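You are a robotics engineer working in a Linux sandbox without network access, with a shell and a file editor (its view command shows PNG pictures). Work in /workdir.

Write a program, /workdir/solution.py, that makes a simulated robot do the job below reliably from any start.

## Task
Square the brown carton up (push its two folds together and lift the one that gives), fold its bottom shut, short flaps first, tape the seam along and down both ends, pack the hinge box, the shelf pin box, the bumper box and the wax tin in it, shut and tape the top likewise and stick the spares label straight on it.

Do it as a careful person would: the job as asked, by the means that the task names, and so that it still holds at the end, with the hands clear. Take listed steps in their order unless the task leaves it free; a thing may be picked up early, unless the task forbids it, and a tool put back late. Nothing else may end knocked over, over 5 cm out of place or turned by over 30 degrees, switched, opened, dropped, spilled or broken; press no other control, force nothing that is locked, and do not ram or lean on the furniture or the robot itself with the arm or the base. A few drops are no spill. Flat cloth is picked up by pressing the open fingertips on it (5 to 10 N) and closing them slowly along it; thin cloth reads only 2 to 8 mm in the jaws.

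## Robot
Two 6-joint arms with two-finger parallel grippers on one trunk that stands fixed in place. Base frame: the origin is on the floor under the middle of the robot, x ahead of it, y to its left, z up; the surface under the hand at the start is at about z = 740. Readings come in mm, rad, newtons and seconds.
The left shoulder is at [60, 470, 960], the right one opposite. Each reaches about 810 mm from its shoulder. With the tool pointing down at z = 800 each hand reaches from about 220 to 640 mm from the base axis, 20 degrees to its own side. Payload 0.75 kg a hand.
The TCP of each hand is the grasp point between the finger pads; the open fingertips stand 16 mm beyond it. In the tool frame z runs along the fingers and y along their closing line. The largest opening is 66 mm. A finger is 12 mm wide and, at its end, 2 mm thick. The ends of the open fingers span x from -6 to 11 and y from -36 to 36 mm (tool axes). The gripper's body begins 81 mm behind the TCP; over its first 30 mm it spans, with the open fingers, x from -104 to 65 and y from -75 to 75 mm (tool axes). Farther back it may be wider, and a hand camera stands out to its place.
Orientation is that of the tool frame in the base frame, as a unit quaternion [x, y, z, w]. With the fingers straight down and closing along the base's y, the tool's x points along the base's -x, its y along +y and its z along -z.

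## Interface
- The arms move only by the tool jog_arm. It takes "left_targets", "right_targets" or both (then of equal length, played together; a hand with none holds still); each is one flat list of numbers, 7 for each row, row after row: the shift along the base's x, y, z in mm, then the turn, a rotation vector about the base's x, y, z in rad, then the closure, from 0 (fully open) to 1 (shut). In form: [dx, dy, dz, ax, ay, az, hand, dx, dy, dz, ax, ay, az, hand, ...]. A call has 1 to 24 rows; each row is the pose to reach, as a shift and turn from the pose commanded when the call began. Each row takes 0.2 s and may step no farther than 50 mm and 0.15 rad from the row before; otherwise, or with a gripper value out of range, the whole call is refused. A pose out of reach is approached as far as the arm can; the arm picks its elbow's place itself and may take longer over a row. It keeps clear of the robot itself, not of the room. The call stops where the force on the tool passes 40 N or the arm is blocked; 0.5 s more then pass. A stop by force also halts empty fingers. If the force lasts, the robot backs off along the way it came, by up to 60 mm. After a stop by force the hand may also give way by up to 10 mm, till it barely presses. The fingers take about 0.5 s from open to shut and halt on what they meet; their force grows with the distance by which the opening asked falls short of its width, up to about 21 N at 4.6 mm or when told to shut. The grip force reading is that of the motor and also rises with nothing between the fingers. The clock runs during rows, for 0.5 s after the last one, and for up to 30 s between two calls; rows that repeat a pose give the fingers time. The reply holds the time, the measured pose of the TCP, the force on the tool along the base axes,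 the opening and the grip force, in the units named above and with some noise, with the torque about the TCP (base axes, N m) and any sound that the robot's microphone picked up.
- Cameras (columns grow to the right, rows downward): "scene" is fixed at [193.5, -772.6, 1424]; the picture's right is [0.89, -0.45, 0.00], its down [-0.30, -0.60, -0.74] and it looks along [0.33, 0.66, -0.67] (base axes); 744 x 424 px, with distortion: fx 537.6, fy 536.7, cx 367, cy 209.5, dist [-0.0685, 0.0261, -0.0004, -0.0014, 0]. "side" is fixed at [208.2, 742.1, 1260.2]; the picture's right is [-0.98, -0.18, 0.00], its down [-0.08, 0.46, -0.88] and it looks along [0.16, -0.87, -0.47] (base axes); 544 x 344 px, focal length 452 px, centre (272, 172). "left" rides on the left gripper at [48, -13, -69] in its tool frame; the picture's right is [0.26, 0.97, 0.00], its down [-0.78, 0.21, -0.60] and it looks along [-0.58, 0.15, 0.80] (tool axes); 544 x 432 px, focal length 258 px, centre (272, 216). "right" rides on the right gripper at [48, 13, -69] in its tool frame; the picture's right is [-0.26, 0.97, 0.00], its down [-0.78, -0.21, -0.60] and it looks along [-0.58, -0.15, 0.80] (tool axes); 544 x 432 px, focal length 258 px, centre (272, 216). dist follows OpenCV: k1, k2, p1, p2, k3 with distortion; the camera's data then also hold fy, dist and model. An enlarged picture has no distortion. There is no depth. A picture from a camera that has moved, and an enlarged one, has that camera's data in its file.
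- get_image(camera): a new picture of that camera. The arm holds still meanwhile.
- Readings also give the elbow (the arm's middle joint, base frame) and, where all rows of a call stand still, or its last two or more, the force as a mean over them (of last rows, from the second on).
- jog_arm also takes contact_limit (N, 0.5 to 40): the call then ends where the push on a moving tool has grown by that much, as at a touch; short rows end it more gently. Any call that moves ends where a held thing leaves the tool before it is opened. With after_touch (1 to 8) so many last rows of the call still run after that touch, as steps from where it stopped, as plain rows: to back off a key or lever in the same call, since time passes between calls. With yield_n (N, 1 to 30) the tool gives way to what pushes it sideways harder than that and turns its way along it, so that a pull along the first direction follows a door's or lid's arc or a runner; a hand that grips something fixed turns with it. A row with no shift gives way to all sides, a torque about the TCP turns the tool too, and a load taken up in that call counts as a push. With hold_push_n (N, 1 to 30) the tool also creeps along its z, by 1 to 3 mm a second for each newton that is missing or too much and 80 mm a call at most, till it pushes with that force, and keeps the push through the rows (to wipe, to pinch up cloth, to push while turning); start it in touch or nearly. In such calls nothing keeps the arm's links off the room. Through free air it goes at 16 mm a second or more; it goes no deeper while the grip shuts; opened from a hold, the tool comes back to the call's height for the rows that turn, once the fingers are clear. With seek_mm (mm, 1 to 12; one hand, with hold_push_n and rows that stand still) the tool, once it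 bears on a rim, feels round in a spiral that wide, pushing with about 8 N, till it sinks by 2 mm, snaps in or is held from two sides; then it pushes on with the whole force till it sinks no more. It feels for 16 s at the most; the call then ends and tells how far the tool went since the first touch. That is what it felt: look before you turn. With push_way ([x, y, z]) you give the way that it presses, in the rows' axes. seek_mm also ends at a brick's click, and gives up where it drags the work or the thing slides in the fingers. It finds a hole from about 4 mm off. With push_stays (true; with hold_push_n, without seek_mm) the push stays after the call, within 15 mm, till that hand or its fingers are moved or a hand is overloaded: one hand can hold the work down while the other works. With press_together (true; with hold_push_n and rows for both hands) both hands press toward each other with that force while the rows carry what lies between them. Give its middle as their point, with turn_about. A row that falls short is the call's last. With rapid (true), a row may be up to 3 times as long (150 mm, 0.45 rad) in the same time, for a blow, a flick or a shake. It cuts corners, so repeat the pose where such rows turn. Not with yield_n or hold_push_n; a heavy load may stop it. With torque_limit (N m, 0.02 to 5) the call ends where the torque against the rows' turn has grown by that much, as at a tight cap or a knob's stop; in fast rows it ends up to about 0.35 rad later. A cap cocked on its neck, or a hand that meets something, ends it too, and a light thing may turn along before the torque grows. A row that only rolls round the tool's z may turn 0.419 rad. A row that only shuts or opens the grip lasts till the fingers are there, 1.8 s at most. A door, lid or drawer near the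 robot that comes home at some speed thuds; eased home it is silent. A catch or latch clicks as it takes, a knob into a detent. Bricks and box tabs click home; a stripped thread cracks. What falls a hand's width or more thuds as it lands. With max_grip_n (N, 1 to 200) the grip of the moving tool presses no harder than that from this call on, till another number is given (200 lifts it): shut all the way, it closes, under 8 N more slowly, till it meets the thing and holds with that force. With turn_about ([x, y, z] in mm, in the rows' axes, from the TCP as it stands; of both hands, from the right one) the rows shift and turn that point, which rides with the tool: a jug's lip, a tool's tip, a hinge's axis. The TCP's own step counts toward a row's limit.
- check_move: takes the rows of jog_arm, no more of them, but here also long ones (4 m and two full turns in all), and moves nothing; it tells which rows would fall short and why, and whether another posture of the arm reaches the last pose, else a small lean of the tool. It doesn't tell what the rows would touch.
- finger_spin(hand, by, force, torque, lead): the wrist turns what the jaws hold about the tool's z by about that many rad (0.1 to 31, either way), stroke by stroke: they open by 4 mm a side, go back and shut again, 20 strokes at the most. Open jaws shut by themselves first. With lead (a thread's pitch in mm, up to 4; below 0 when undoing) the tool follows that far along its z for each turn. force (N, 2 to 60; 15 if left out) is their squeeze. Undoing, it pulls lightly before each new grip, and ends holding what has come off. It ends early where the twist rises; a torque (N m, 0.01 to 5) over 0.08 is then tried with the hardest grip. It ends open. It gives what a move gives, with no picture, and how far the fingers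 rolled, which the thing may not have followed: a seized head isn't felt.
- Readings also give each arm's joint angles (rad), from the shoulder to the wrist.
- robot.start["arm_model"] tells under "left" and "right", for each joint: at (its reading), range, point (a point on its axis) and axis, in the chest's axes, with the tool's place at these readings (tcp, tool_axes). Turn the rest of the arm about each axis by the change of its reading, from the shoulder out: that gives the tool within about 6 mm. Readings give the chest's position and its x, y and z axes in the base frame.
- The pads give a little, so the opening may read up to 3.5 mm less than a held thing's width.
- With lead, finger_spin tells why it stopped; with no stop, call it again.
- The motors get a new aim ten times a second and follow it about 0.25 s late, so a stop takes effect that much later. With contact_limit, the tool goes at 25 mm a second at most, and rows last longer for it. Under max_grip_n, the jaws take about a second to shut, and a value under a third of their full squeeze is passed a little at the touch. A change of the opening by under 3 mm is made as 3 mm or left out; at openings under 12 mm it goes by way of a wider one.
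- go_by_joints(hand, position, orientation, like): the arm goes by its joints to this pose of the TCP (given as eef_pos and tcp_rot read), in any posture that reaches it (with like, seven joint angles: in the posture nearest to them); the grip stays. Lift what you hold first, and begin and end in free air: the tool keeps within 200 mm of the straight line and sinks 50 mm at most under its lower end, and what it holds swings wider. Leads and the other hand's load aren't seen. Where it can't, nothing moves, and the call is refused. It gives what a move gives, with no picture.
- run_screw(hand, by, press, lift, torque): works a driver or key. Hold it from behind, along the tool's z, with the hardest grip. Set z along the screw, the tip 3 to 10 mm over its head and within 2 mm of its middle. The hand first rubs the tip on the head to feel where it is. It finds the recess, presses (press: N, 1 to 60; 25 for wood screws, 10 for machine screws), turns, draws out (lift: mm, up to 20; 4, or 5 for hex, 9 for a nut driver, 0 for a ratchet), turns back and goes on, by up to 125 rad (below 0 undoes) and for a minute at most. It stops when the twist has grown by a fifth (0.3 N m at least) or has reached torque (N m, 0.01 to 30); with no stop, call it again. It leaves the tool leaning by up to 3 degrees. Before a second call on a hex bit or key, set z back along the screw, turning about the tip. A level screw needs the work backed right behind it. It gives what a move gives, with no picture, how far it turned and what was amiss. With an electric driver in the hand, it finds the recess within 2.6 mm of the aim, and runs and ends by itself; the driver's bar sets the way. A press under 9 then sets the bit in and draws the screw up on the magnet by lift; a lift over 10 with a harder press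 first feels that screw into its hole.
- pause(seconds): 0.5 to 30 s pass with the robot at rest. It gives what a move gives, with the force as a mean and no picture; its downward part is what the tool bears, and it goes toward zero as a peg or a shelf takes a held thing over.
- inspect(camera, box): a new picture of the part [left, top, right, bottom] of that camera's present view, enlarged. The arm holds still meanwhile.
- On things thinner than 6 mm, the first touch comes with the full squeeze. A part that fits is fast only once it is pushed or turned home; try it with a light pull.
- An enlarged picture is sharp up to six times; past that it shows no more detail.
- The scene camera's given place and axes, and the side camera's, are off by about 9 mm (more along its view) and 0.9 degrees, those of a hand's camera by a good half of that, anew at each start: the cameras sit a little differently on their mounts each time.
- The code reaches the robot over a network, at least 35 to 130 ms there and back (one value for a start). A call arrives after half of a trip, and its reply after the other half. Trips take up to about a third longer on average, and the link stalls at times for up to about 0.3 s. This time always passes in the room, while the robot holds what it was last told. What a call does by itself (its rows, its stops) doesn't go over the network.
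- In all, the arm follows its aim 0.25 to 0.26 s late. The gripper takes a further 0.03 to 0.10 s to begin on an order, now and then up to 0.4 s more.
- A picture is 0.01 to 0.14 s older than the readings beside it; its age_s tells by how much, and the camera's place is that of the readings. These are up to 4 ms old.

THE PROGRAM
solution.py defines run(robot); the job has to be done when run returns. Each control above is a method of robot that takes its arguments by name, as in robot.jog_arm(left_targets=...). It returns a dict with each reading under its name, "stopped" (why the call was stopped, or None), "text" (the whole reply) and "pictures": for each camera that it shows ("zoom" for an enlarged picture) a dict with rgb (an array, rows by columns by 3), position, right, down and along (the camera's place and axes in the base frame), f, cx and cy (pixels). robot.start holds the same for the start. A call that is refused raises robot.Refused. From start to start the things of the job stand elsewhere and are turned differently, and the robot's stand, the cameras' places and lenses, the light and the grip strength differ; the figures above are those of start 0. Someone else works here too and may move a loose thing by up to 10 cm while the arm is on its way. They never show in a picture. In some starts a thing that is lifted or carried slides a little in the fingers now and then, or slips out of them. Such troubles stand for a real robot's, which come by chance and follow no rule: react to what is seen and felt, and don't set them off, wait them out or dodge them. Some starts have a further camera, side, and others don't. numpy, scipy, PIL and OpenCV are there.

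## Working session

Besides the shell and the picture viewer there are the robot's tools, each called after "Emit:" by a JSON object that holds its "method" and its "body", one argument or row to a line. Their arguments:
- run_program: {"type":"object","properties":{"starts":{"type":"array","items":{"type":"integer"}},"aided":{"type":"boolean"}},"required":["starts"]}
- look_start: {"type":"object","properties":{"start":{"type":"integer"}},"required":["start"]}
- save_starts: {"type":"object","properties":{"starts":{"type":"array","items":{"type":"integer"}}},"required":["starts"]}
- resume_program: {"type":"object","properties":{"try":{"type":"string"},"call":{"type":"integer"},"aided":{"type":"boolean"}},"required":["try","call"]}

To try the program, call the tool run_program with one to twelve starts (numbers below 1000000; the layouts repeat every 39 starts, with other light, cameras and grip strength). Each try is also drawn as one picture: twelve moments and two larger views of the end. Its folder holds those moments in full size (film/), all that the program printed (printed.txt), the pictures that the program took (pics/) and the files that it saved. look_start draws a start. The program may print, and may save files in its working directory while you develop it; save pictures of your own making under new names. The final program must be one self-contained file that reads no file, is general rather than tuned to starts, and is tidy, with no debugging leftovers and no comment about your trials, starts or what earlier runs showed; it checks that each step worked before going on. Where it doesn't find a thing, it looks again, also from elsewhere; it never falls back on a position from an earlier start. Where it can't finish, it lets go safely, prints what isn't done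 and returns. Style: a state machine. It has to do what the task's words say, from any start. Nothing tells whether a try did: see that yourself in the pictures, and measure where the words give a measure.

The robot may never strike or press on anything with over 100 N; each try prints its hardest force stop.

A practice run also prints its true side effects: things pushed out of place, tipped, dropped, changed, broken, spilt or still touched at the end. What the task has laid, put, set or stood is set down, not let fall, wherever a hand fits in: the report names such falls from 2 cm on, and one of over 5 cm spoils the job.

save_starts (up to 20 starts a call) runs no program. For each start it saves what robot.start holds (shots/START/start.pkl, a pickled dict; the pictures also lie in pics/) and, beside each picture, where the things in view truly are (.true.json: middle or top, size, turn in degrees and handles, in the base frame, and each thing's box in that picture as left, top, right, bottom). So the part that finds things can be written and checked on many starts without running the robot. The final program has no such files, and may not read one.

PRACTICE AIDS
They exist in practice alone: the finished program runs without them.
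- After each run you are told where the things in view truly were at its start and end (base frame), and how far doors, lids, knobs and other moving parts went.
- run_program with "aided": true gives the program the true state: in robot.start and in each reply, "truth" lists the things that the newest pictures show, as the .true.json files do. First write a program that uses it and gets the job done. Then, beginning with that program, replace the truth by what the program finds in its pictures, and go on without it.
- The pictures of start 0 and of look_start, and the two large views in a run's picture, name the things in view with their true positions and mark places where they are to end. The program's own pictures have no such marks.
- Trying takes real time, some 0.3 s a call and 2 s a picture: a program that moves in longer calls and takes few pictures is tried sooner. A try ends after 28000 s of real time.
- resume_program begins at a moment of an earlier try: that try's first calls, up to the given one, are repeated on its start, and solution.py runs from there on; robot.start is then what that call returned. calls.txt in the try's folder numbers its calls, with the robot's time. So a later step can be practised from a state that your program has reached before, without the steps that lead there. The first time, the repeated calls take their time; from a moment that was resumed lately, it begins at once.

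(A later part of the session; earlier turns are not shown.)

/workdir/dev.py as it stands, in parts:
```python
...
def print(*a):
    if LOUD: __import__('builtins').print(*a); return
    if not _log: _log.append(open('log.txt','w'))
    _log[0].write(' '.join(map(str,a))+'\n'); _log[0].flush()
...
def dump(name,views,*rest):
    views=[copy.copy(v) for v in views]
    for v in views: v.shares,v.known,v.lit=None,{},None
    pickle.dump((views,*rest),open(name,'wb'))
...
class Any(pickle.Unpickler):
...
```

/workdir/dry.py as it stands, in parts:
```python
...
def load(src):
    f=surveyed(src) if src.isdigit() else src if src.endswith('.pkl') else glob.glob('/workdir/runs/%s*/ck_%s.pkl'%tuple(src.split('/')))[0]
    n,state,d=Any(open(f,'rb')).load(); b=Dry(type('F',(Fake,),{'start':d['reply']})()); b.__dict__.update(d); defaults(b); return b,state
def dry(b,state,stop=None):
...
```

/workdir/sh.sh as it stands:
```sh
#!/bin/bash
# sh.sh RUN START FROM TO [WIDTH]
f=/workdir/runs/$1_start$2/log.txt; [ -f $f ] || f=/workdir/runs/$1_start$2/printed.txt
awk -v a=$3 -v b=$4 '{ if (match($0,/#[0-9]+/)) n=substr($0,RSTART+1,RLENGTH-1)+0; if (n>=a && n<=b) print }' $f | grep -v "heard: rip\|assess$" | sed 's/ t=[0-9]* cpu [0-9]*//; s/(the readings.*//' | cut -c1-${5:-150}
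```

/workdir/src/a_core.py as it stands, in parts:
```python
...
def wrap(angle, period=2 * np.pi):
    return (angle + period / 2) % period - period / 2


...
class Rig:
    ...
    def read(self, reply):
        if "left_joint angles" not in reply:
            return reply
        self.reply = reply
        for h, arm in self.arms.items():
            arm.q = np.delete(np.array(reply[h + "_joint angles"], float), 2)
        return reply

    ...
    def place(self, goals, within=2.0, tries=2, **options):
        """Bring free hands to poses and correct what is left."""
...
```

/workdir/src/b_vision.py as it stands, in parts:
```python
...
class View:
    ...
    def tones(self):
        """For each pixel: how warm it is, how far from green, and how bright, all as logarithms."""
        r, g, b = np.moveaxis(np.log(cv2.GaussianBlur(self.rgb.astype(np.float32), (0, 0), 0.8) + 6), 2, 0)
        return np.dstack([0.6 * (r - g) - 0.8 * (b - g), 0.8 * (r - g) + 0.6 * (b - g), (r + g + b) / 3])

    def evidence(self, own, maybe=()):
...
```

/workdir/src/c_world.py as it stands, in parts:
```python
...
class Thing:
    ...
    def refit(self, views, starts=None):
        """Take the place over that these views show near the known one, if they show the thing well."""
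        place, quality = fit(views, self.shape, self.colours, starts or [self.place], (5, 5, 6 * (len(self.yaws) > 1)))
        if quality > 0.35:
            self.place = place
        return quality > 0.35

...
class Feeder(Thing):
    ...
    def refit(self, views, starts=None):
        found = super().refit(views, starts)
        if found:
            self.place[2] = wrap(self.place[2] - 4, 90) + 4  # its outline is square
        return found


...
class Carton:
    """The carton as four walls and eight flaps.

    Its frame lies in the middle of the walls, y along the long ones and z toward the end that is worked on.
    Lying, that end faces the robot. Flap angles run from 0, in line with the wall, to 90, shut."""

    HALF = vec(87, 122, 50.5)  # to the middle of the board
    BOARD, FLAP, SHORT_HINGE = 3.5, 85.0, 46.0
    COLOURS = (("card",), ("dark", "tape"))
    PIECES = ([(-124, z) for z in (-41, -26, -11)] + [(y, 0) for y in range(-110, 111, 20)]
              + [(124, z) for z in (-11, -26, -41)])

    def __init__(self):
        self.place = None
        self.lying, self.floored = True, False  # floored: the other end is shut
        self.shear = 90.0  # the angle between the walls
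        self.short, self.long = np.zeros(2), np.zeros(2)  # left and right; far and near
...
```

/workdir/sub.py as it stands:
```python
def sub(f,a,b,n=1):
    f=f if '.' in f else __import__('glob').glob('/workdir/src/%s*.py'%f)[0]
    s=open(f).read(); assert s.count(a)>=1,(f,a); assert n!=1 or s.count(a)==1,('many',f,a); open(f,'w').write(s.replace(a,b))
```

```bash
cd /workdir; cat src/i_pack.py src/j_label.py src/z_job.py; cat dev.py; cat e0.py; cat sm.py; cat t1.py
```

```text
# --------------------------------------------------------------------- packing

class Packing(Taping):
    """The states that pack the goods. They are stacked under the seam, clear of the short flaps as these are bent in."""

    STACK = ((15, 0), (50, 40), (-23, 40), (-20, 70))  # for each good: its x in the carton, and its height over the floor

    def unpacked(self):
        return [good for good in self.goods if good not in self.packed]

    def slot(self, good, twist):
        """A good's pose in the stack."""
        x, z = self.STACK[self.goods.index(good)]
        return held(self.carton.pose(), (vec(x, 0, z - 48.8), rz(twist)))

    def descent(self, good, hold, twist):
        """The hand's way from over the mouth down to a good's slot."""
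        p, R = self.slot(good, twist)
        return [held((vec(*p[:2], TABLE + 208), R), hold), held((p, R), hold)]

    def ascent(self, good, hold, place=None):
        """The hand's way up with a good, at last leaning toward its shoulder."""
        p, R = held(good.pose(place), hold)
        tilt = turn(0.35 * np.cross(EZ, unit((self.arms[RIGHT].shoulder - p) * (1, 1, 0))))
        return [(p, R), (p + 95 * EZ, R), (p + 220 * EZ, tilt @ R)]

    def entries(self, good):
        """The holds and twists with which the right hand finds room in the carton, and their marks."""
        found, boxes = [], self.obstacles(good)
        for hold in self.holds(good):
            twist = heading(hold[1][:, 1] * (1, -1, 1)) + 90
            if abs(hold[1][2, 1]) < 0.05:
                found += [(self.rate(RIGHT, self.descent(good, hold, t), boxes, closure(good.size[1] + 10))[0], hold, t)
                          for t in (twist, twist + 180)]
        best = max(mark for mark, *_ in found)
        return [entry for entry in found if entry[0] > max(0, min(0.6, best - 0.2))]

    def plan_packing(self, good, entries, place):
        """The mark of the best way to pack a good from a place, its hold and twist, and the posture to begin in."""
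        best, boxes = (-1, None, None, None), self.obstacles(good)
        for _, hold, twist in entries:
            way = [*self.approach(good, hold, place), *self.ascent(good, hold, place), self.descent(good, hold, twist)[0]]
            mark, Q = self.rate(RIGHT, way, boxes, 0)
            if mark > best[0]:
                best = mark, hold, twist, Q[0]
            if mark > 0.8:
                break
        return best

    def relay(self):
        """With the left hand, bring the next good to where the right one can take it."""
        good = self.unpacked()[0]
        entries, wall = self.entries(good), self.carton.point(0, 124, 0)[1]
        places = self.free_places(good, np.arange(240, 440, 25), wall + vec(85, 100, 115),
                                  [good.place[2]] if good.is_round else range(0, 360, 30))
        rated = []
        for place in sorted(places, key=lambda place: np.linalg.norm(place[:2] - (280, wall)) + abs(wrap(place[2], 180)) / 2):
            rated.append((self.plan_packing(good, entries, place)[0], place))
            if sum(mark > 0.7 for mark, _ in rated) >= 8:
                break
        places = [place for mark, place in sorted(rated, key=lambda item: -min(item[0], 0.7)) if mark > 0.2]
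        if self.transfer(LEFT, good, places[:20]):
            return self.pack
        for other in sorted(self.unpacked()[1:], key=lambda other: np.linalg.norm((other.place - good.place)[:2])):
            room = [Box.spanning((0, 700), (-500, wall + 190), (TABLE, TABLE + 100)),
                    Box.spanning((-110, 110), (-110, 110), (0, 100)).moved(*good.pose())]
            places = self.free_places(other, np.arange(220, 500, 20), np.arange(110, 440, 20), [other.place[2]], room)
            if distances(other.boxes()[0].points(15), room).min() < 0 and self.transfer(LEFT, other, places[:40]):
                return self.relay
        raise Failure(f"the {good.name} cannot be brought within reach")

    def pack(self):
        """Set the next good on the stack."""
        good = self.unpacked()[0]
        mark, hold, twist, posture = self.plan_packing(good, self.entries(good), good.place)
        if mark < 0.05:
            return self.relay
        self.make_way(RIGHT)
        self.travel({RIGHT: posture}, 0)
        if not self.confirm(good, self.view(RIGHT)):
            return self.pack
        self.take(RIGHT, good, hold)
        self.carry([*self.ascent(good, hold, self.carrying[3])[1:], self.descent(good, hold, twist)[0]], 25)
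        over, down = self.descent(good, hold, twist)
        self.place({RIGHT: over}, 3)
        self.carry([shifted(down, 10 * EZ)], 20, contact_limit=14)
        self.place({RIGHT: shifted(down, 8 * EZ)}, tries=1)
        self.carry([shifted(down, -EZ)], 4, free=False)
        p, R = self.slot(good, twist)
        good.foot = p[2]
        self.let_go((*p[:2], heading(R[:, 0])), [shifted(down, 45 * EZ), over])
        if not good.refit(self.look(p, 330, {RIGHT: itertools.product((-120, -90, -150), (15, 22))})):
            self.lost = good
            raise Failure(f"the {good.name} is not on the stack")
        self.stow(good)
        return self.assess

    def stow(self, good):
        """Count a good as packed. From then on it goes where the carton goes."""
        self.packed.append(good)
        if not self.unpacked():
            self.things = [thing for thing in self.things if thing not in self.goods]


# ------------------------------------------------------------------- labelling

class Labelling(Packing):
    """The states that stick the label on a long flap, with its long side along the seam."""

    SPOTS = (50, 30, 70, 10, 90)  # how far past the middle of the flap the label's far end may lie

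    def label_laid(self, spot, angle=0, up=0):
        """The label's pose on the carton, tipped up on its far end."""
        sense = 1 if self.carton.across else -1
        end = held(self.carton.pose(), (vec(-43, sense * spot, 52.5 + up), rz(90 * sense)))
        return held(end, (ry(angle) @ vec(-57, 0, 0), ry(angle)))

    def laying(self, hold, spot):
        """The left hand's way down with the label, which droops, so that its far end touches first, and off it.

        The jaws are pitched so far that the lower finger clears the carton."""
        tip, axes = hold[0] + hold[1] @ vec(3.5, 0, 16), self.label_laid(spot)[1] @ ry(18 / max(hold[1][0, 2], 0.7)) @ hold[1]
        down = [tip_at(held(self.label_laid(spot, angle, up), (tip, axes))[0], axes, 3.5)
                for angle, up in ((36, 60), (36, 18), (36, 3), (25, 3), (12, 3), (0, 3))]
        back = -unit(axes[:, 2] * (1, 1, 0))
        return [*down, shifted(down[-1], 30 * back + 6 * EZ), shifted(down[-1], 120 * back + 80 * EZ)]

    def hover(self):
        """Hold the label over the first spot that the hand reaches well; returns the rest of the way."""
        ways = {spot: self.laying(self.label.hold, spot) for spot in self.SPOTS}
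        marks = {spot: self.rate(LEFT, way, [TRUNK], start=self.arms[LEFT].q)[0] for spot, way in ways.items()}
        self.label.spot = max(ways, key=lambda spot: min(marks[spot], 0.8))
        self.place({LEFT: ways[self.label.spot][0]})
        return ways[self.label.spot][1:]

    def fetch_label(self):
        """Pinch the label by the end that stands out, and peel it off the feeder. A carton that is in the way is turned first."""
        label, feeder = self.label, self.feeder
        self.make_way(LEFT)
        views = self.look(feeder.pose()[0] + 75 * EZ, 230, {LEFT: itertools.product((150, 120, 180), (30, 40, 50))})
        if not feeder.refit(views):
            self.find(feeder)
            return self.fetch_label
        expected = feeder.place + rz(feeder.place[2]) @ vec(-26, 0, 0)
        if not label.refit(views, [expected]) or np.abs(label.place - expected).max() > 15:
            raise Failure("the label is not on its feeder")

        def hold(skew, flip, slant=90):
            """A hand that comes from the side takes the label by its corner. Once shut, the jaws lie in its plane."""
            side = np.sin(np.radians(-skew))
            return tip_at(vec(-44 - 3 * side, 24 * side, -1), lean(rz(skew) @ -EX, slant) @ rz(90 * flip), 3.5)

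        def way(option):
            p, R = held(shifted(label.pose(), Label.HEIGHT * EZ), hold(*option))
            back, behind = label.pose()[1] @ -EX, -unit(R[:, 2] * (1, 1, 0))
            shifts = (45 * behind + 70 * EZ, 38 * behind + 6 * EZ, ZERO, 13 * back + 25 * EZ, 33 * back + 70 * EZ,
                      30 * back + 30 * behind + 130 * EZ)
            return {LEFT: [(p + shift, R) for shift in shifts] + self.laying(hold(*option[:2]), 90 if self.carton.across else 10)[:2]}

        def can_lay(option):
            return any(self.rate(LEFT, self.laying(hold(*option[:2]), spot), [TRUNK])[0] > 0.4 for spot in self.SPOTS)

        options = filter(can_lay, itertools.product(range(-30 * self.carton.across, -76, -15), (1, -1), (72, 66)))
        try:
            option, postures = self.choose(options, way, [*self.obstacles(feeder), feeder.boxes()[0]], 0.55,
                                           -0.1 if self.carton.across else 0.5)
        except Failure:
            if self.carton.across:
                raise
            return self.spin
        _, before, grasp, *away, high, _ = way(option)[LEFT]
        self.travel(postures, 0.55)
        self.place({LEFT: before})
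        self.place({LEFT: grasp}, 1.5, step=15)
        if apart(self.pose(LEFT), grasp)[0] > 6:
            self.move({LEFT: [before]}, 15)
            raise Failure("the fingers do not get round the label")
        self.grip({LEFT: 1})
        label.hold = hold(*option[:2])
        self.move({LEFT: away[:1]}, 6)
        self.move({LEFT: away[1:]}, 12)
        self.move({LEFT: [high]}, 25)
        return self.stick_label

    def stick_label(self):
        """Lay the label down from its far end, let go of it, and dab it on."""
        label = self.label

        def dab(x, tilt, up=0):
            p, R = self.label_laid(label.spot)
            return tip_at(p + R @ vec(x, 0, up), lean(R[:, 0], tilt))

        def press(x):
            self.move({RIGHT: [dab(x, tilt, 9), dab(x, tilt), dab(x, tilt)]}, 7, {RIGHT: np.outer((0, 0, -2, -6), EZ)})

        self.hover()
        views = self.look(self.label_laid(label.spot, 36, 60)[0], 260, {RIGHT: itertools.product((-90, -110, -70), (30, 38, 46))})
        if not label.refit_hold(views, self.pose(LEFT)):
            label.hold = None
            raise Failure("the label is not in the grip")
        above, *down, off, away = self.hover()
        self.place({LEFT: above})
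        tilt, postures = self.choose((30, 20, 10, 0), lambda tilt: {RIGHT: [shifted(dab(42, tilt, 110), -88 * EY), dab(42, tilt, 9), dab(-48, tilt)]},
                                     self.obstacles(self.carton))
        self.travel(postures, 0.3)
        self.move({LEFT: down}, 6, free=False)
        self.place({RIGHT: dab(42, tilt, 15)})
        press(42)
        press(15)
        self.arms[LEFT].grip = 0.85
        self.move({LEFT: [shifted(down[-1], 3 * EZ), shifted(down[-1], 4 * EZ), off]}, 5, free=False)
        label.hold, label.stuck = None, True
        self.move({LEFT: [away]})
        for x in (-10, -30, -48):
            self.move({RIGHT: [shifted(self.arms[RIGHT].aim, 9 * EZ)]}, 9, free=False)
            press(x)
        self.move({RIGHT: [dab(-48, tilt, 30), shifted(dab(-48, tilt, 110), -140 * EY)]})
        return self.assess

    def label_skew(self):
        """How far the label on the carton is turned from the seam."""
        label, (p, R) = self.label, self.label_laid(self.label.spot)
        label.foot = p[2] - Label.HEIGHT
        if not label.refit(self.look(p, 280, {RIGHT: itertools.product((-90, -120), (20, 30))}), [(*p[:2], heading(R[:, 0]))]):
            raise Failure("the label does not show on the carton")
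        return wrap(label.place[2] - heading(R[:, 0]), 180)


# --------------------------------------------------------------------- the job

class Job(Labelling):
    """The state machine. A state does one step and returns the next state; most return to `assess`."""

    MOST_STEPS, MOST_FAILURES = 150, 6

    def work(self):
        state = self.calibrate
        for _ in range(self.MOST_STEPS):
            state = self.step(state)
            if state is None:
                return
            if max(self.failures.values(), default=0) >= self.MOST_FAILURES:
                break
        self.give_up()

    def step(self, state):
        try:
            return state()
        except (Failure, self.robot.Refused) as failure:
            print(f"{state.__name__}: {failure}")
            self.failures[state.__name__] += 1
            self.progress = None
            return self.recover

    def assess(self):
        """Go on with the step that the carton needs. If that is the one just done, it has not worked."""
        state = self.needed()
        progress = state.__name__, len(self.packed), self.carton.across
        if progress == self.progress:
            self.failures[state.__name__] += 1
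        self.progress = progress
        return state

    def needed(self):
        carton = self.carton
        if self.bench is None:
            return self.lay_out
        if self.flat.place is not None:
            return self.clear
        if self.label.stuck:
            return self.finish
        if self.gun.astray and self.failures["fetch_gun"] < 4:
            return self.fetch_gun
        views = self.see_carton()
        if self.sealed:
            return self.fetch_label
        if carton.lying:
            return self.stand if carton.floored or carton.shear > 84 - self.failures["square"] else self.square
        if carton.across:
            return self.spin
        if (np.abs(carton.place - (*self.station, 0)) > (16, 16, 6)).any() and self.failures["shift"] < 2:
            return self.shift
        self.failures["shift"] = 0
        if carton.floored and self.unpacked():
            return self.flare if carton.long.max() > -30 else self.pack
        if carton.long.min() < 78:
            return self.fold_short if carton.short.min() < 85 else self.fold_long
        self.tape = carton.taped(views) | (carton.credit >= 1)
        if not self.tape[:9].all():
            return self.hold_seam
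        if not self.tape.all():
            return self.spin
        self.sealed = carton.floored
        return self.fetch_label if self.sealed else self.roll

    def recover(self):
        """After a failure: put down what the hands still hold, take them out of the work, and go on from what is to be seen."""
        if self.views or self.table is None:
            return self.calibrate
        if self.label.hold is not None:
            self.withdraw(RIGHT)
            return self.stick_label
        if self.gun.hold is not None or self.carrying:
            hand, thing, hold = self.carrying[:3] if self.carrying else (RIGHT, self.gun, self.gun.hand())
< truncated lines 307-315 >
...hing.place, self.gun.hold, self.carrying = thing, vec(*p[:2], heading(R[:, 0])), None, None
        for h, arm in self.arms.items():
            if arm.grip == 1 and self.opening(h) > 1.5:
                self.grip({h: closure(self.opening(h) + 25)}, max_grip_n=200)
            arm.unload()
            self.withdraw(h)
        for h in (*HANDS, LEFT):
            with suppress(Failure):
                self.park(h)
        return self.seek if self.lost else self.assess

    def seek(self):
        """Find the thing that has been moved or has slipped."""
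        thing = self.lost
        self.find(thing)
        self.lost = None
        if thing in self.goods and self.carton.floored and (np.abs(thing.place - self.carton.place)[:2] < (85, 120)).all():
            self.stow(thing)
        return self.assess

    def finish(self):
        """Make sure that the label lies on the carton, and take the hands away."""
        self.make_way(RIGHT)
        skew = self.label_skew()
        self.park(RIGHT)
        print(f"The carton is packed, taped and labelled; the label is {abs(skew):.0f} degrees off the seam.")

    def give_up(self):
        """Put down what can be put down, take the hands away, and say what is left."""
        def park():
            self.park(*HANDS)

        if (state := self.step(self.recover)) in (self.return_gun, self.put_back):
            self.step(state)
        self.step(park)
        carton = self.carton
        done = {"squaring the carton up": carton.place is not None and carton.shear > 79,
                "shutting and taping the bottom": carton.floored or self.tape.all(),
                **{f"packing the {good.name}": good in self.packed for good in self.goods},
                "shutting and taping the top": self.sealed,
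                "sticking the label on": False}
        print("Not done:", ", ".join(step for step in done if not done[step]))


def run(robot):
    Job(robot).work()


import pickle,time,os
np.set_printoptions(precision=1,suppress=True,linewidth=220)
_log=[]; _trace=[]
def print(*a):
    if LOUD: __import__('builtins').print(*a); return
    if not _log: _log.append(open('log.txt','w'))
    _log[0].write(' '.join(map(str,a))+'\n'); _log[0].flush()
LOUD=__name__=='solution' and 'dry' in ''.join(__import__('sys').argv[:1]) or __import__('sys').argv[:1]==['x']
class Counted:
    def __init__(s,robot,n): s.r,s.n,s.start,s.Refused,s.truth,s.fresh,s.clock=robot,n,robot.start,robot.Refused,{},set(),0
    def __getattr__(s,k):
        if k=='r' or k.startswith('__'): raise AttributeError(k)
        f=getattr(s.r,k)
        def g(**a):
            r=f(**a); s.n+=1; s.clock=r.get('clock',s.clock)
            if r.get('truth'): s.fresh={t['name'] for t in r['truth']}; s.truth.update({t['name']:t for t in r['truth']})
            if r.get('stopped'): print('  #%d STOP'%s.n,r['stopped'][:130])
            for l in r.get('text','').split('\n'):
                if l.startswith('heard'): print('  #%d'%s.n,l[:90])
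            return r
        return g
def part(b,n): return b.robot.truth.get('brown carton '+n)
def cstate(b):
    o=[]
    for n,t in sorted(b.robot.truth.items()):
        if n not in b.robot.fresh: continue
        if n=='brown carton' and t['tilt']%90>2 and t['tilt']%90<88: o.append('tilt%.0f'%t['tilt'])
        elif n.startswith('brown carton') and 'now' in t and (n.endswith('left wall') or abs(t['now'])>2.5 and 'flap' in n): o.append(''.join(w[0] if w!='bottom' else 'B' for w in n.split()[2:])+f"={t['now']:.0f}")
    try:
        l,r=vec(*part(b,'left wall')['centre']),vec(*part(b,'right wall')['centre'])
        if l[1]<r[1]: l,r=r,l
        o.insert(0,'c%s y%.1f'%(((l+r)/2).round().astype(int).tolist(),heading(l-r)-90))
    except TypeError: pass
    return ' '.join(o)
def pr(b,tag='',hs=HANDS,extra=''):
    print('  #%d'%b.robot.n,tag,*['%s%s F%s'%(h[0],(b.pose(h)[0]).round().astype(int).tolist(),b.force(h).round().astype(int).tolist()) for h in hs],cstate(b),extra)
TRUE={'tape gun':'red tape gun'}
def compare(b,thing):
    t=b.robot.truth.get(TRUE.get(thing.name,thing.name))
    if thing.name=='flat carton' and 'brown carton' in b.robot.truth:
        t=dict(b.robot.truth['brown carton']); a=np.radians(t['yaw']); t['centre']=vec(*t['centre'])+85*vec(np.cos(a),np.sin(a),0)
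    if t is None or thing.place is None: return '%s %s'%(thing.name,thing.place)
    return '%s %s err %s %.0f'%(thing.name.split()[0],thing.place.round().astype(int).tolist(),(thing.place[:2]-t['centre'][:2]).round(1),0 if len(thing.yaws)==1 else wrap(thing.place[2]-t['yaw'],90))
def unfold(b,views):
    "the right wall, top and left wall of a shut carton, rectified from each view"
    c=b.carton
    if c.lying or c.long.min()<75: return
    S=np.arange(-230,230.); X=np.arange(-95,95.); p,R=c.pose()
    g=np.dstack(np.broadcast_arrays(X[:,None],np.clip(S,-123.8,123.8)[None],52.5-np.maximum(abs(S)-123.8,0)[None]))
    print('   taped',''.join('.#'[int(k)] for k in c.taped(views)))
    im=np.vstack([v.from_above(v.rgb,p+g@R.T) for v in views]); im[:5,10::20]=255
    cv2.imwrite('top_%d.png'%b.robot.n,im[...,::-1])
def dump(name,views,*rest):
    views=[copy.copy(v) for v in views]
    for v in views: v.shares,v.known,v.lit=None,{},None
    pickle.dump((views,*rest),open(name,'wb'))
class Dev(Job):
    VERBOSE=(); now=''; SPLIT={}
    def read(s,reply):
        r=super().read(reply)
        if hasattr(s.robot,'n') and 'left_opening' in reply and not LOUD:
            if not _trace: _trace.append(open('trace.txt','w'))
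            I=lambda v:','.join(str(int(round(x))) for x in v); o=[]
            for h in getattr(s,'moved',HANDS):
                p,R=s.pose(h); t=getattr(s,'target',{}).get(h)
                o.append('%s[%s]%s F[%s] o%.0f'%(h[0],I(p),'' if t is None else ' e[%s]'%I(p-s.arms[h].pose(t)[0]),I(s.force(h)),s.opening(h)))
            T=s.robot.truth; name=s.carrying[1].name if getattr(s,'carrying',0) else 'red tape gun' if getattr(s,'gun',0) and s.gun.hold is not None else 'spares label' if 'label' in s.now else getattr(s,'watch','')
            _trace[0].write('#%d %s %s %s %s\n'%(s.robot.n,s.now,' '.join(o),cstate(s),'%s%s[%s] y%.0f t%.0f'%('' if name in s.robot.fresh else '~',name[:5],I(T[name]['centre']),T[name].get('yaw',0),T[name].get('tilt',0)) if name in T else '')); _trace[0].flush()
        return r
    def follow(s,tracks,*a,**k):
        s.target={h:Q[-1] for h,Q in tracks.items()}; s.tracks=tracks
        try: return super().follow(tracks,*a,**k)
        finally: s.target=s.tracks={}
    def play(s,commands,**k):
        s.moved=list(commands); n=len(next(iter(commands.values()))); step=s.SPLIT.get(s.now,n)
        if step>=n: return super().play(commands,**k)
        T=getattr(s,'tracks',{})
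        for i in range(0,n,step):
            s.target={h:Q[min(i+step,len(Q))-1] for h,Q in T.items()}; super().play({h:Q[i:i+step] for h,Q in commands.items()},**k)
    def see_carton(s,*a,**k):
        c0=copy.copy(s.carton),s.former; look=s.look; s.look=lambda *a,**k:(setattr(s,'last',look(*a,**k)) or s.last)
        try: v=super().see_carton(*a,**k); unfold(s,v); return v
        finally:
            del s.look; dump('see_%d.pkl'%s.robot.n,s.last,c0,s.table,cstate(s))
            c=s.carton; print('  #%d seen'%s.robot.n,c.place,'sh %.0f'%c.shear,c.short.round(),c.long.round(),np.round(getattr(s,'marks',0),2).tolist(),'| true',cstate(s))
    def pack(s):
        g=s.unpacked()[0]
        try: return super().pack()
        finally:
            if g in s.packed: print('  packed',compare(s,g),s.robot.truth[g.name]['centre'],s.robot.truth[g.name].get('tilt'))
    def stick_label(s):
        try: return super().stick_label()
        finally: print('  label in hand',getattr(s.label,'debug',0),s.robot.truth.get('spares label'))
    def confirm(s,thing,view,*a):
        s.watch=TRUE.get(thing.name,thing.name); r=super().confirm(thing,view,*a); print('  #%d confirm'%s.robot.n,r,compare(s,thing)); return r
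    def check_gun(s):
        v=s.view; s.view=lambda h:(s.kept.append(v(h)) or s.kept[-1]); s.kept=[]
        try: super().check_gun()
        finally:
            del s.view; t=s.robot.truth.get('red tape gun')
            if t and s.kept:
                p,R=held(s.pose(RIGHT),inverse(s.gun.hand())); print('  #%d hold'%s.robot.n,s.gun.hold,'centre err',p+R@vec(0,0,29)-t['centre'],'tilt %.0f/%.0f yaw %.0f/%.0f'%(np.degrees(np.arccos(R[2,2])),t['tilt'],heading(R[:,0]),t['yaw']))
                pickle.dump((s.kept[-1],t,s.gun.hold),open('gun_%d.pkl'%s.robot.n,'wb'))
            s.kept=[]
    def move(s,ways,*a,**k):
        r=super().move(ways,*a,**k)
        if s.now in s.VERBOSE: pr(s,'',list(ways))
        return r
class Any(pickle.Unpickler):
    def find_class(s,m,n): return globals()[n] if m in('<run_path>','solution') else type(n,(),{}) if m=='__main__' else super().find_class(m,n)
def register():
    import sys,types
    sys.modules.setdefault(__name__,types.ModuleType(__name__)).__dict__.update(globals())
def defaults(b):
    register()
    f=Job(type('R',(),{'start':b.reply})())
    for k,v in f.__dict__.items(): b.__dict__.setdefault(k,v)
    for n in ('carton','gun','feeder','label'):
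        for k,v in getattr(f,n).__dict__.items(): getattr(b,n).__dict__.setdefault(k,v)
def start(robot,ck=None):
    if ck:
        import glob
        n,state,d=Any(open(glob.glob('/workdir/runs/%s*/ck_%s.pkl'%ck)[0],'rb')).load()
        b=Dev.__new__(Dev); b.__dict__.update(d); b.robot=Counted(robot,n); b.progress=None; defaults(b); b.read(robot.start)
        if robot.start.get('truth'): b.robot.truth={t['name']:t for t in robot.start['truth']}
        return b,getattr(b,state)
    register(); b=Dev(Counted(robot,0)); return b,b.calibrate
def save(b,state):
    d={k:v for k,v in b.__dict__.items() if k not in('robot','last') and not callable(v)}; d['reply']={k:v for k,v in d['reply'].items() if k!='pictures'}
    pickle.dump((b.robot.n,state.__name__,d),open('ck_%d.pkl'%b.robot.n,'wb'))
def drive(b,state,stop=(),most=110,catch=True):
    while state and (most:=most-1)>=0:
        b.now=state.__name__
        if b.now not in('calibrate','survey'): save(b,state)
        print('== #%d t=%.0f cpu %.0f %s'%(b.robot.n,b.robot.clock,time.process_time(),b.now))
        if b.now in stop: break
        if b.now=='lay_out': print('  ',' | '.join(compare(b,t) for t in b.things if t is not b.carton),'front',b.table.front)
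        state=b.step(state) if catch else state()
        if max(b.failures.values(),default=0)>=b.MOST_FAILURES: b.give_up(); break
        if b.now=='lay_out': print('   station',b.station,'bench',b.bench)
def surveyed(robot):
    "skip the calibration on a start that has one on file"
    import glob
    for f in glob.glob('/workdir/v/sv*.pkl'):
        n,state,d=Any(open(f,'rb')).load()
        if np.abs(vec(*d['reply']['left_joint angles'])-robot.start['left_joint angles']).max()<.01 and np.abs(vec(*d['reply']['right_joint angles'])-robot.start['right_joint angles']).max()<.01:
            b=Dev.__new__(Dev); b.__dict__.update(d); b.robot=Counted(robot,0); b.read(robot.start); b.now=''; defaults(b)
            for a in b.arms.values(): b.rebase(a)
            b.park(*HANDS); return b,b.lay_out
def true_gun(b):
    "true roller place in the true carton's frame, slant and cant"
    from scipy.optimize import least_squares
    t=b.robot.truth['red tape gun']; c=vec(*t['centre']); h=vec(*t['handles'][0])-c
    p0,R0=held(b.pose(RIGHT),inverse(b.gun.hand()))
    def res(r):
        R=turn(r)@R0
        return [*(R@vec(-86.5,-18,0)*0+R@HV-h),(np.degrees(np.arccos(R[2,2]))-t['tilt'])*1.5,*(r*2)]
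    R=turn(least_squares(res,ZERO).x)@R0
    C,yaw=true_carton(b); Y=rz(yaw); Rc=Y.T@R
    return (c+R@(Gun.ROLLER-vec(0,0,29))-C)@Y-52.5*EZ,np.degrees(np.arctan2(Rc[1,0],-Rc[2,0])),np.degrees(np.arcsin(Rc[2,2])),np.degrees(np.arcsin(Rc[1,2]))
HV=vec(-94,-18,0)
def true_carton(b):
    "true centre and yaw of a standing carton from the parts in view"
    T=b.robot.truth; best=None
    for p,q,o in (('',' back wall',0),(' left wall',' right wall',90),(' front bottom flap',' back bottom flap',0),(' front top flap',' back top flap',0),(' left bottom flap',' right bottom flap',90)):
        p,q='brown carton'+p,'brown carton'+q
        if p in T and q in T and (best is None or not best[0]) and abs(T[p].get('now',0)-T[q].get('now',0))*('flap' in p)<4:
            u,w=vec(*T[p]['centre']),vec(*T[q]['centre']); f=p in b.robot.fresh and q in b.robot.fresh
            if best is None or f: best=f,(u+w)/2,wrap(heading(u-w)-o,180)
    if best is None: return b.carton.pose()[0],b.carton.place[2]
    best[1][2]=b.carton.pose()[0][2]
    return best[1:]
def prg(b,tag=''):
    p,R=held(b.pose(RIGHT),inverse(b.gun.hand())); c,Y=b.carton.pose(); tr,s,cant,toe=true_gun(b)
    print('  #%d'%b.robot.n,tag,'est',((p+R@Gun.ROLLER-c)@Y-52.5*EZ).round(),'true',tr.round(),'s%.0f c%.0f t%.0f'%(s,cant,toe),'F',b.force(RIGHT).round(),b.force(LEFT).round()[2],true_carton(b)[0][:2],'%.1f'%true_carton(b)[1])
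def run(robot):
    b,s=start(robot)
    drive(b,s,most=150)
    print('END failures',dict(+b.failures))
# sm.py RUN: one paragraph for each start
import sys,glob,re
for d in sorted(glob.glob('/workdir/runs/%s_start*'%sys.argv[1]),key=lambda d:int(d.split('start')[1])):
    L=open((glob.glob(d+'/log.txt')+[d+'/printed.txt'])[0]).read().split('\n'); seq=[];odd=[];n=0
    for l in L:
        m=re.match(r'== #(\d+) t=(\d+) cpu \d+ (\w+)',l)
        if m:
            n=m[1]
            if m[3] not in('assess','calibrate','survey','lay_out','lay_tape','return_gun'): seq.append(m[3])
        elif l and not l.startswith(' '): odd.append('#%s %s'%(n,l[:110]))
        elif 'STOP' in l or 'confirm False' in l or re.search('heard(?!: (rip|snap)(, rip|, snap)*$)',l): odd.append(l.strip()[:80])
    s=' '.join(seq)
    for a,b in (('fold_short fold_long check_seam fetch_gun','SHUT'),('hold_seam check_seam fetch_gun','T'),('spin spin','SS'),('pack relay pack','rP'),('drag crack square stand','UP'),('fetch_label stick_label finish','L')): s=s.replace(a,b)
    print(d.split('_')[-1],'#'+str(n),s[:330]); print('    '+'\n    '.join(odd[:int(sys.argv[2]) if len(sys.argv)>2 else 7]))
import sys; args=sys.argv[1:]; sys.argv=['x']; exec(open('/workdir/dry.py').read())
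rows=[]
for f in args:
    views,(c,former),table,truth=Any(open(glob.glob('runs/%s*/see_%s.pkl'%tuple(f.split('/')))[0],'rb')).load()
    m=c.refit(views,table); print(f,c.place.round(),c.shear,c.long,m,truth)
    row=[]
    for v in views:
        im=v.rgb.copy()
        for o in v.outlines([b.points() for b in c.boxes()]): cv2.polylines(im,[o],True,(0,255,255),1,shift=4)
        e=v.evidence(*c.COLOURS)*v.paint([table.top]); row+=[im,np.dstack([(e*127+128).astype(np.uint8)]*3)]
    rows.append(np.hstack(row+row*(len(row)==2)))
im=np.vstack(rows); cv2.imwrite('v/a.png',cv2.resize(im,None,fx=.75,fy=.75,interpolation=cv2.INTER_AREA)[...,::-1])
```

```bash
cd /workdir; sed -n 66,92p src/z_job.py; python3 t1.py 117_start60/644 117_start60/657; ./sh.sh 117 108 660 900 170 | head -90
```

```text
            return self.spin
        self.sealed = carton.floored
        return self.fetch_label if self.sealed else self.roll

    def recover(self):
        """After a failure: put down what the hands still hold, take them out of the work, and go on from what is to be seen."""
        if self.views or self.table is None:
            return self.calibrate
        if self.label.hold is not None:
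            self.withdraw(RIGHT)
            return self.stick_label
        if self.gun.hold is not None or self.carrying:
            hand, thing, hold = self.carrying[:3] if self.carrying else (RIGHT, self.gun, self.gun.hand())
            self.grip({hand: 1}, max_grip_n=16 if self.carrying else 200)
            self.wait(1)
            if self.has(hand, thing) if self.carrying else self.has_gun():
                self.withdraw(hand)
                return self.put_back if self.carrying else self.return_gun
            p, R = held(self.pose(hand), inverse(hold))
            self.arms[hand].unload()
            self.gun.astray |= thing is self.gun
            self.lost, thing.place, self.gun.hold, self.carrying = thing, vec(*p[:2], heading(R[:, 0])), None, None
        for h, arm in self.arms.items():
            if arm.grip == 1 and self.opening(h) > 1.5:
                self.grip({h: closure(self.opening(h) + 25)}, max_grip_n=200)
            arm.unload()
            self.withdraw(h)
117_start60/644 [ 351. -153.    2.] 90.0 [-59. -59.] 0.8137602425521873 c[350, -150, 792] y3.5 btf=-48 fBf=90 ftf=-50 lBf=90 lw=91 rBf=90
117_start60/657 [ 256. -155.    1.] 90.0 [-75. -75.] 0.665629123765784 c[350, -150, 792] y3.5 btf=-48 fBf=90 ftf=-50 lBf=90 ltf=93 lw=91 rBf=90 rtf=93
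   taped ........#######...
  #671 seen [ 351.  -155.     1.5] sh 90 [90. 90.] [90. 90.] [1.13] | true c[344, -158, 792] y1.7 btf=90 ftf=90 lBf=90 ltf=93 lw=92 rBf=90 rtf=91
== #671 hold_seam
== #674 check_seam
   taped ........#######...
  #676 seen [ 351.  -154.5    1.8] sh 90 [90. 90.] [90. 90.] [1.15] | true c[344, -158, 792] y1.7 bBf=90 btf=90 fBf=90 ftf=90 lBf=90 ltf=93 lw=92 rtf=91
== #676 fetch_gun
  #680 confirm True tape [514, -625, 25] err [6.1 0.9] 1
  #684 confirm True tape [514, -625, 25] err [6.4 0.9] 1
  #690 STOP stopped in row 11 (right hand): the held thing left the tool; the commanded pose is now the measured one
fetch_gun: stopped in row 11 (right hand): the held thing left the tool; the commanded pose is now the measured one
== #690 recover
== #698 seek
== #700 fetch_gun
  #702 confirm True tape [538, -680, 35] err [6.3 1.4] 1
  #704 confirm True tape [539, -680, 35] err [6.6 1.4] 1
  #709 STOP stopped in row 10 (right hand): the held thing left the tool; the commanded pose is now the measured one
fetch_gun: stopped in row 10 (right hand): the held thing left the tool; the commanded pose is now the measured one
== #709 recover
== #714 seek
== #716 fetch_gun
fetch_gun: the hands find no way to do this step
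== #716 recover
== #719 fetch_gun
fetch_gun: the hands find no way to do this step
== #719 recover
   taped ........########..
  #722 seen [ 352.  -156.5    1.8] sh 90 [90. 90.] [90. 90.] [1.12] | true c[344, -158, 792] y1.7 btf=90 ftf=90 lBf=90 ltf=93 lw=92 rBf=90 rtf=91
== #722 hold_seam
== #726 check_seam
   taped ........#######...
  #728 seen [ 352.  -155.     1.5] sh 90 [90. 90.] [90. 90.] [1.15] | true c[344, -158, 792] y1.7 bBf=90 btf=90 fBf=90 ftf=90 lBf=90 ltf=93 lw=92 rtf=91
== #728 fetch_gun
fetch_gun: the hands find no way to do this step
== #728 recover
   taped ........########..
  #735 seen [ 351.  -155.     1.5] sh 90 [90. 90.] [90. 90.] [1.13] | true c[344, -158, 792] y1.7 btf=90 ftf=90 lBf=90 ltf=93 lw=92 rBf=90 rtf=91
== #735 hold_seam
== #738 check_seam
   taped ........#######...
  #740 seen [ 351.5 -155.     1.5] sh 90 [90. 90.] [90. 90.] [1.15] | true c[344, -158, 792] y1.7 bBf=90 btf=90 fBf=90 ftf=90 lBf=90 ltf=93 lw=92 rtf=91
== #740 fetch_gun
fetch_gun: the hands find no way to do this step
Not done: shutting and taping the top, sticking the label on
END failures {'relay': 3, 'fetch_gun': 6}
```

View /workdir/v/a.png

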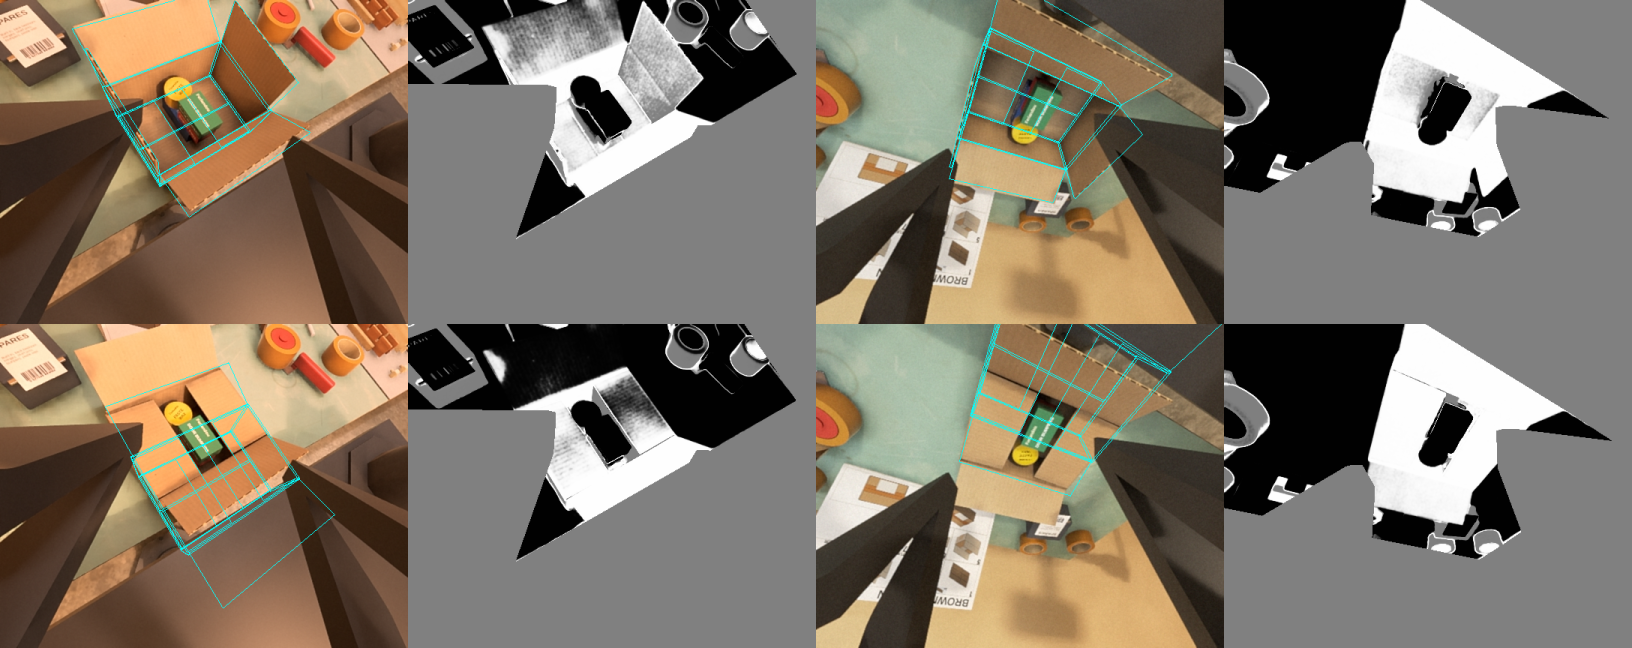

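```bash
cd /workdir; cat > t2.py <<'E'
# regression of Carton.refit over stored views
import sys; args=sys.argv[1:]; sys.argv=['x']; exec(open('/workdir/dry.py').read())
import re
out={}
for f in sorted(sum((glob.glob('runs/%s*/see_*.pkl'%a) for a in args[1:]),[])):
    views,(c,former),table,truth=Any(open(f,'rb')).load()
    m=re.match(r'c\[(-?\d+), (-?\d+), (\d+)\] y(-?[\d.]+)',truth)
    if not m or c.lying: continue
    clip=max(((v.rgb[...,0]>247)&~v.hidden).mean() for v in views)
    if clip<0.01 and hash(f)%1==0 and len(out)%1==0 and int(f.split('see_')[1][:-4])%5: continue
    q=c.refit(views,table)
    out[f]=(q,c.place[0]-int(m[1]),c.place[1]-int(m[2]),wrap(c.place[2]-float(m[4]),90),c.long[0],clip)
pickle.dump(out,open('v/%s.pkl'%args[0],'wb'))
E
cp src/b_vision.py /tmp/b_old.py
(time python3 t2.py old 117) 2>&1 | tail -3
python3 - <<'E'
exec(open('/workdir/sub.py').read())
sub('b_','''        r, g, b = np.moveaxis(np.log(cv2.GaussianBlur(self.rgb.astype(np.float32), (0, 0), 0.8) + 6), 2, 0)
''','''        r, g, b = np.moveaxis(np.log(cv2.GaussianBlur(self.rgb.astype(np.float32), (0, 0), 0.8) + 6), 2, 0)
        r = r + np.interp(r, np.log((250, 258)), (0, 0.1)).astype(np.float32)  # red at the top of its range is brighter than it reads
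''')
sub('c_','''COLOURS = (("card",), ("dark", "tape"))''','''COLOURS = (("card",), ("dark", "tape", "yellow", "green", "blue", "red"))''')
E
(time python3 t2.py new 117) 2>&1 | tail -3
python3 - <<'E'
import pickle,numpy as np
np.set_printoptions(precision=2,suppress=True,linewidth=200)
a,b=(pickle.load(open('/workdir/v/%s.pkl'%n,'rb')) for n in ('old','new'))
for n,d in (('old',a),('new',b)):
    X=np.array(list(d.values())); print(n,len(X),'q',np.percentile(X[:,0],[0,5,50]),'err',np.percentile(np.abs(X[:,1:4]),[50,95,100],axis=0).T)
for k in a:
    if np.abs(np.array(a[k])-b[k])[1:3].max()>3 or a[k][0]<.85 or b[k][0]<.85: print(k[5:],np.array(a[k]),np.array(b[k]))
E
```

```text
real	2m4.512s
user	2m3.330s
sys	0m1.204s
real	2m10.564s
user	2m9.551s
sys	0m1.152s
old 211 q [0.46 0.74 0.93] err [[ 2.5   7.75 97.5 ]
 [ 2.    5.    8.  ]
 [ 0.3   1.07  2.75]]
new 211 q [0.81 0.89 0.94] err [[ 2.   7.5 11. ]
 [ 2.   4.5  8. ]
 [ 0.3  1.1  1.8]]
117_start108/see_520.pkl [  0.82   6.     0.    -0.05 -40.72   0.04] [  0.91   6.5    0.     0.2  -40.72   0.04]
117_start108/see_563.pkl [  0.76   6.     0.    -0.05 -39.72   0.03] [  0.89   6.5    0.5    0.45 -40.72   0.03]
117_start108/see_573.pkl [  0.79   6.5    0.5    0.2  -39.43   0.04] [  0.9    6.5    1.5   -0.05 -39.43   0.04]
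117_start46/see_270.pkl [ 0.81  2.    1.5  -0.35 90.    0.  ] [ 0.92  2.    1.5  -0.35 90.    0.  ]
117_start46/see_506.pkl [  0.79  -0.5    0.5   -0.35 -41.32   0.03] [  0.9    0.5    1.5   -0.35 -40.32   0.03]
117_start46/see_585.pkl [ 0.83  0.    1.    0.2  90.    0.04] [ 0.89  0.    1.    0.2  90.    0.04]
117_start46/see_668.pkl [ 0.78  1.    1.    0.1  90.    0.03] [ 0.89  1.    1.    0.1  90.    0.03]
117_start48/see_515.pkl [  0.81   3.5    2.5    0.2  -43.5    0.  ] [  0.93   3.5    2.5    0.2  -43.5    0.  ]
117_start48/see_525.pkl [  0.84   4.5    1.    -0.3  -44.     0.03] [  0.93   4.5    1.    -0.3  -43.     0.03]
117_start53/see_545.pkl [  0.81   1.    -2.    -0.55 -45.     0.  ] [  0.91   1.    -2.    -0.55 -45.     0.  ]
117_start53/see_570.pkl [  0.76  -1.    -2.    -0.55 -45.     0.01] [  0.88  -1.    -2.    -0.8  -44.5    0.01]
117_start53/see_580.pkl [  0.82   0.5   -1.5   -0.55 -45.     0.  ] [  0.91   1.     0.    -0.55 -46.5    0.  ]
117_start54/see_475.pkl [  0.85  -0.5    2.5    0.   -42.     0.  ] [  0.94  -1.     2.     0.25 -42.5    0.  ]
117_start54/see_516.pkl [  0.82   0.     2.     0.   -41.7    0.02] [  0.92   0.     2.     0.   -41.7    0.02]
117_start55/see_512.pkl [  0.84   4.5    2.5    0.15 -40.5    0.1 ] [  0.93   4.5    2.5    0.15 -40.5    0.1 ]
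117_start55/see_590.pkl [  0.79   4.5    2.    -0.35 -38.2    0.13] [  0.91   5.5    3.     0.15 -40.2    0.13]
117_start55/see_601.pkl [  0.81   4.5    2.    -0.35 -39.7    0.07] [  0.91   4.5    2.    -0.35 -39.7    0.07]
117_start55/see_736.pkl [ 0.78  7.    3.5   0.15 90.    0.1 ] [ 0.91  7.    3.5   0.15 90.    0.1 ]
117_start59/see_500.pkl [  0.85   3.5    4.     0.4  -39.5    0.02] [  0.94   3.5    4.     0.4  -39.5    0.02]
117_start60/see_240.pkl [ 0.72  1.79 -1.32 -0.4  90.    0.27] [ 0.95  1.79 -2.32 -0.4  90.    0.27]
117_start60/see_372.pkl [ 0.73  1.38 -0.57 -0.65 90.    0.15] [ 0.93  1.38 -0.57 -0.65 90.    0.15]
117_start60/see_457.pkl [  0.84  -1.5   -3.5   -0.3  -48.     0.18] [  0.93   0.5   -2.    -0.55 -50.5    0.18]
117_start60/see_500.pkl [  0.84  -1.    -3.5   -0.55 -48.     0.18] [  0.92   0.5   -1.5   -0.55 -49.     0.18]
117_start60/see_544.pkl [ 0.7   0.   -3.5  -0.05 29.    0.19] [  0.88   0.    -2.    -0.3  -48.5    0.19]
117_start60/see_553.pkl [  0.84   0.5   -3.    -0.25 -48.     0.18] [  0.92   0.5   -2.5   -0.25 -50.     0.18]
117_start60/see_596.pkl [  0.72   0.5   -3.    -0.25 -49.     0.19] [  0.91   0.5   -2.5   -0.25 -47.5    0.19]
117_start60/see_644.pkl [  0.81   1.    -3.    -1.25 -59.     0.08] [  0.95   2.    -2.5   -1.25 -56.     0.08]
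117_start60/see_657.pkl [  0.67 -93.5   -5.    -2.25 -75.     0.14] [  0.94   2.    -2.    -1.25 -58.     0.14]
117_start60/see_666.pkl [  0.5  -96.    -5.    -2.25 -75.     0.19] [  0.85  -3.5   -2.    -1.25 -59.5    0.19]
117_start60/see_675.pkl [  0.59 -95.5   -5.    -2.25 -75.     0.16] [  0.94   1.5   -2.    -1.25 -57.5    0.16]
117_start60/see_684.pkl [  0.46 -97.5   -5.    -1.25 -74.5    0.19] [  0.81 -11.    -2.5   -1.25 -75.     0.19]
117_start60/see_693.pkl [  0.68 -93.    -4.    -2.75 -75.     0.14] [  0.94   2.    -2.    -1.25 -58.4    0.14]
117_start60/see_702.pkl [  0.56 -96.    -5.    -2.25 -75.     0.16] [  0.93   1.    -2.    -1.25 -58.4    0.16]
117_start84/see_325.pkl [ 0.81 -0.47 -0.08  0.95 90.    0.02] [ 0.93 -0.47 -0.08  0.95 90.    0.02]
117_start84/see_330.pkl [ 0.85 -1.47  0.92  1.45 90.    0.  ] [ 0.96 -1.47  0.92  1.45 90.    0.  ]
117_start84/see_376.pkl [ 0.85 -6.    1.5   0.5  90.    0.01] [ 0.95 -6.    1.5   0.5  90.    0.01]
117_start84/see_598.pkl [  0.79  -2.5    0.    -0.2  -35.7    0.03] [  0.89  -1.5    1.5    0.3  -36.2    0.03]
117_start84/see_608.pkl [  0.73  -3.5    0.    -0.6  -35.7    0.04] [  0.84  -1.5    1.5    0.4  -34.7    0.04]
117_start84/see_683.pkl [ 0.8  -1.    1.5   0.65 90.    0.02] [ 0.89 -1.    1.5   0.65 90.    0.02]
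117_start84/see_767.pkl [ 0.81 -6.    2.    0.55 90.    0.04] [ 0.91 -6.    2.    0.55 90.    0.04]
```

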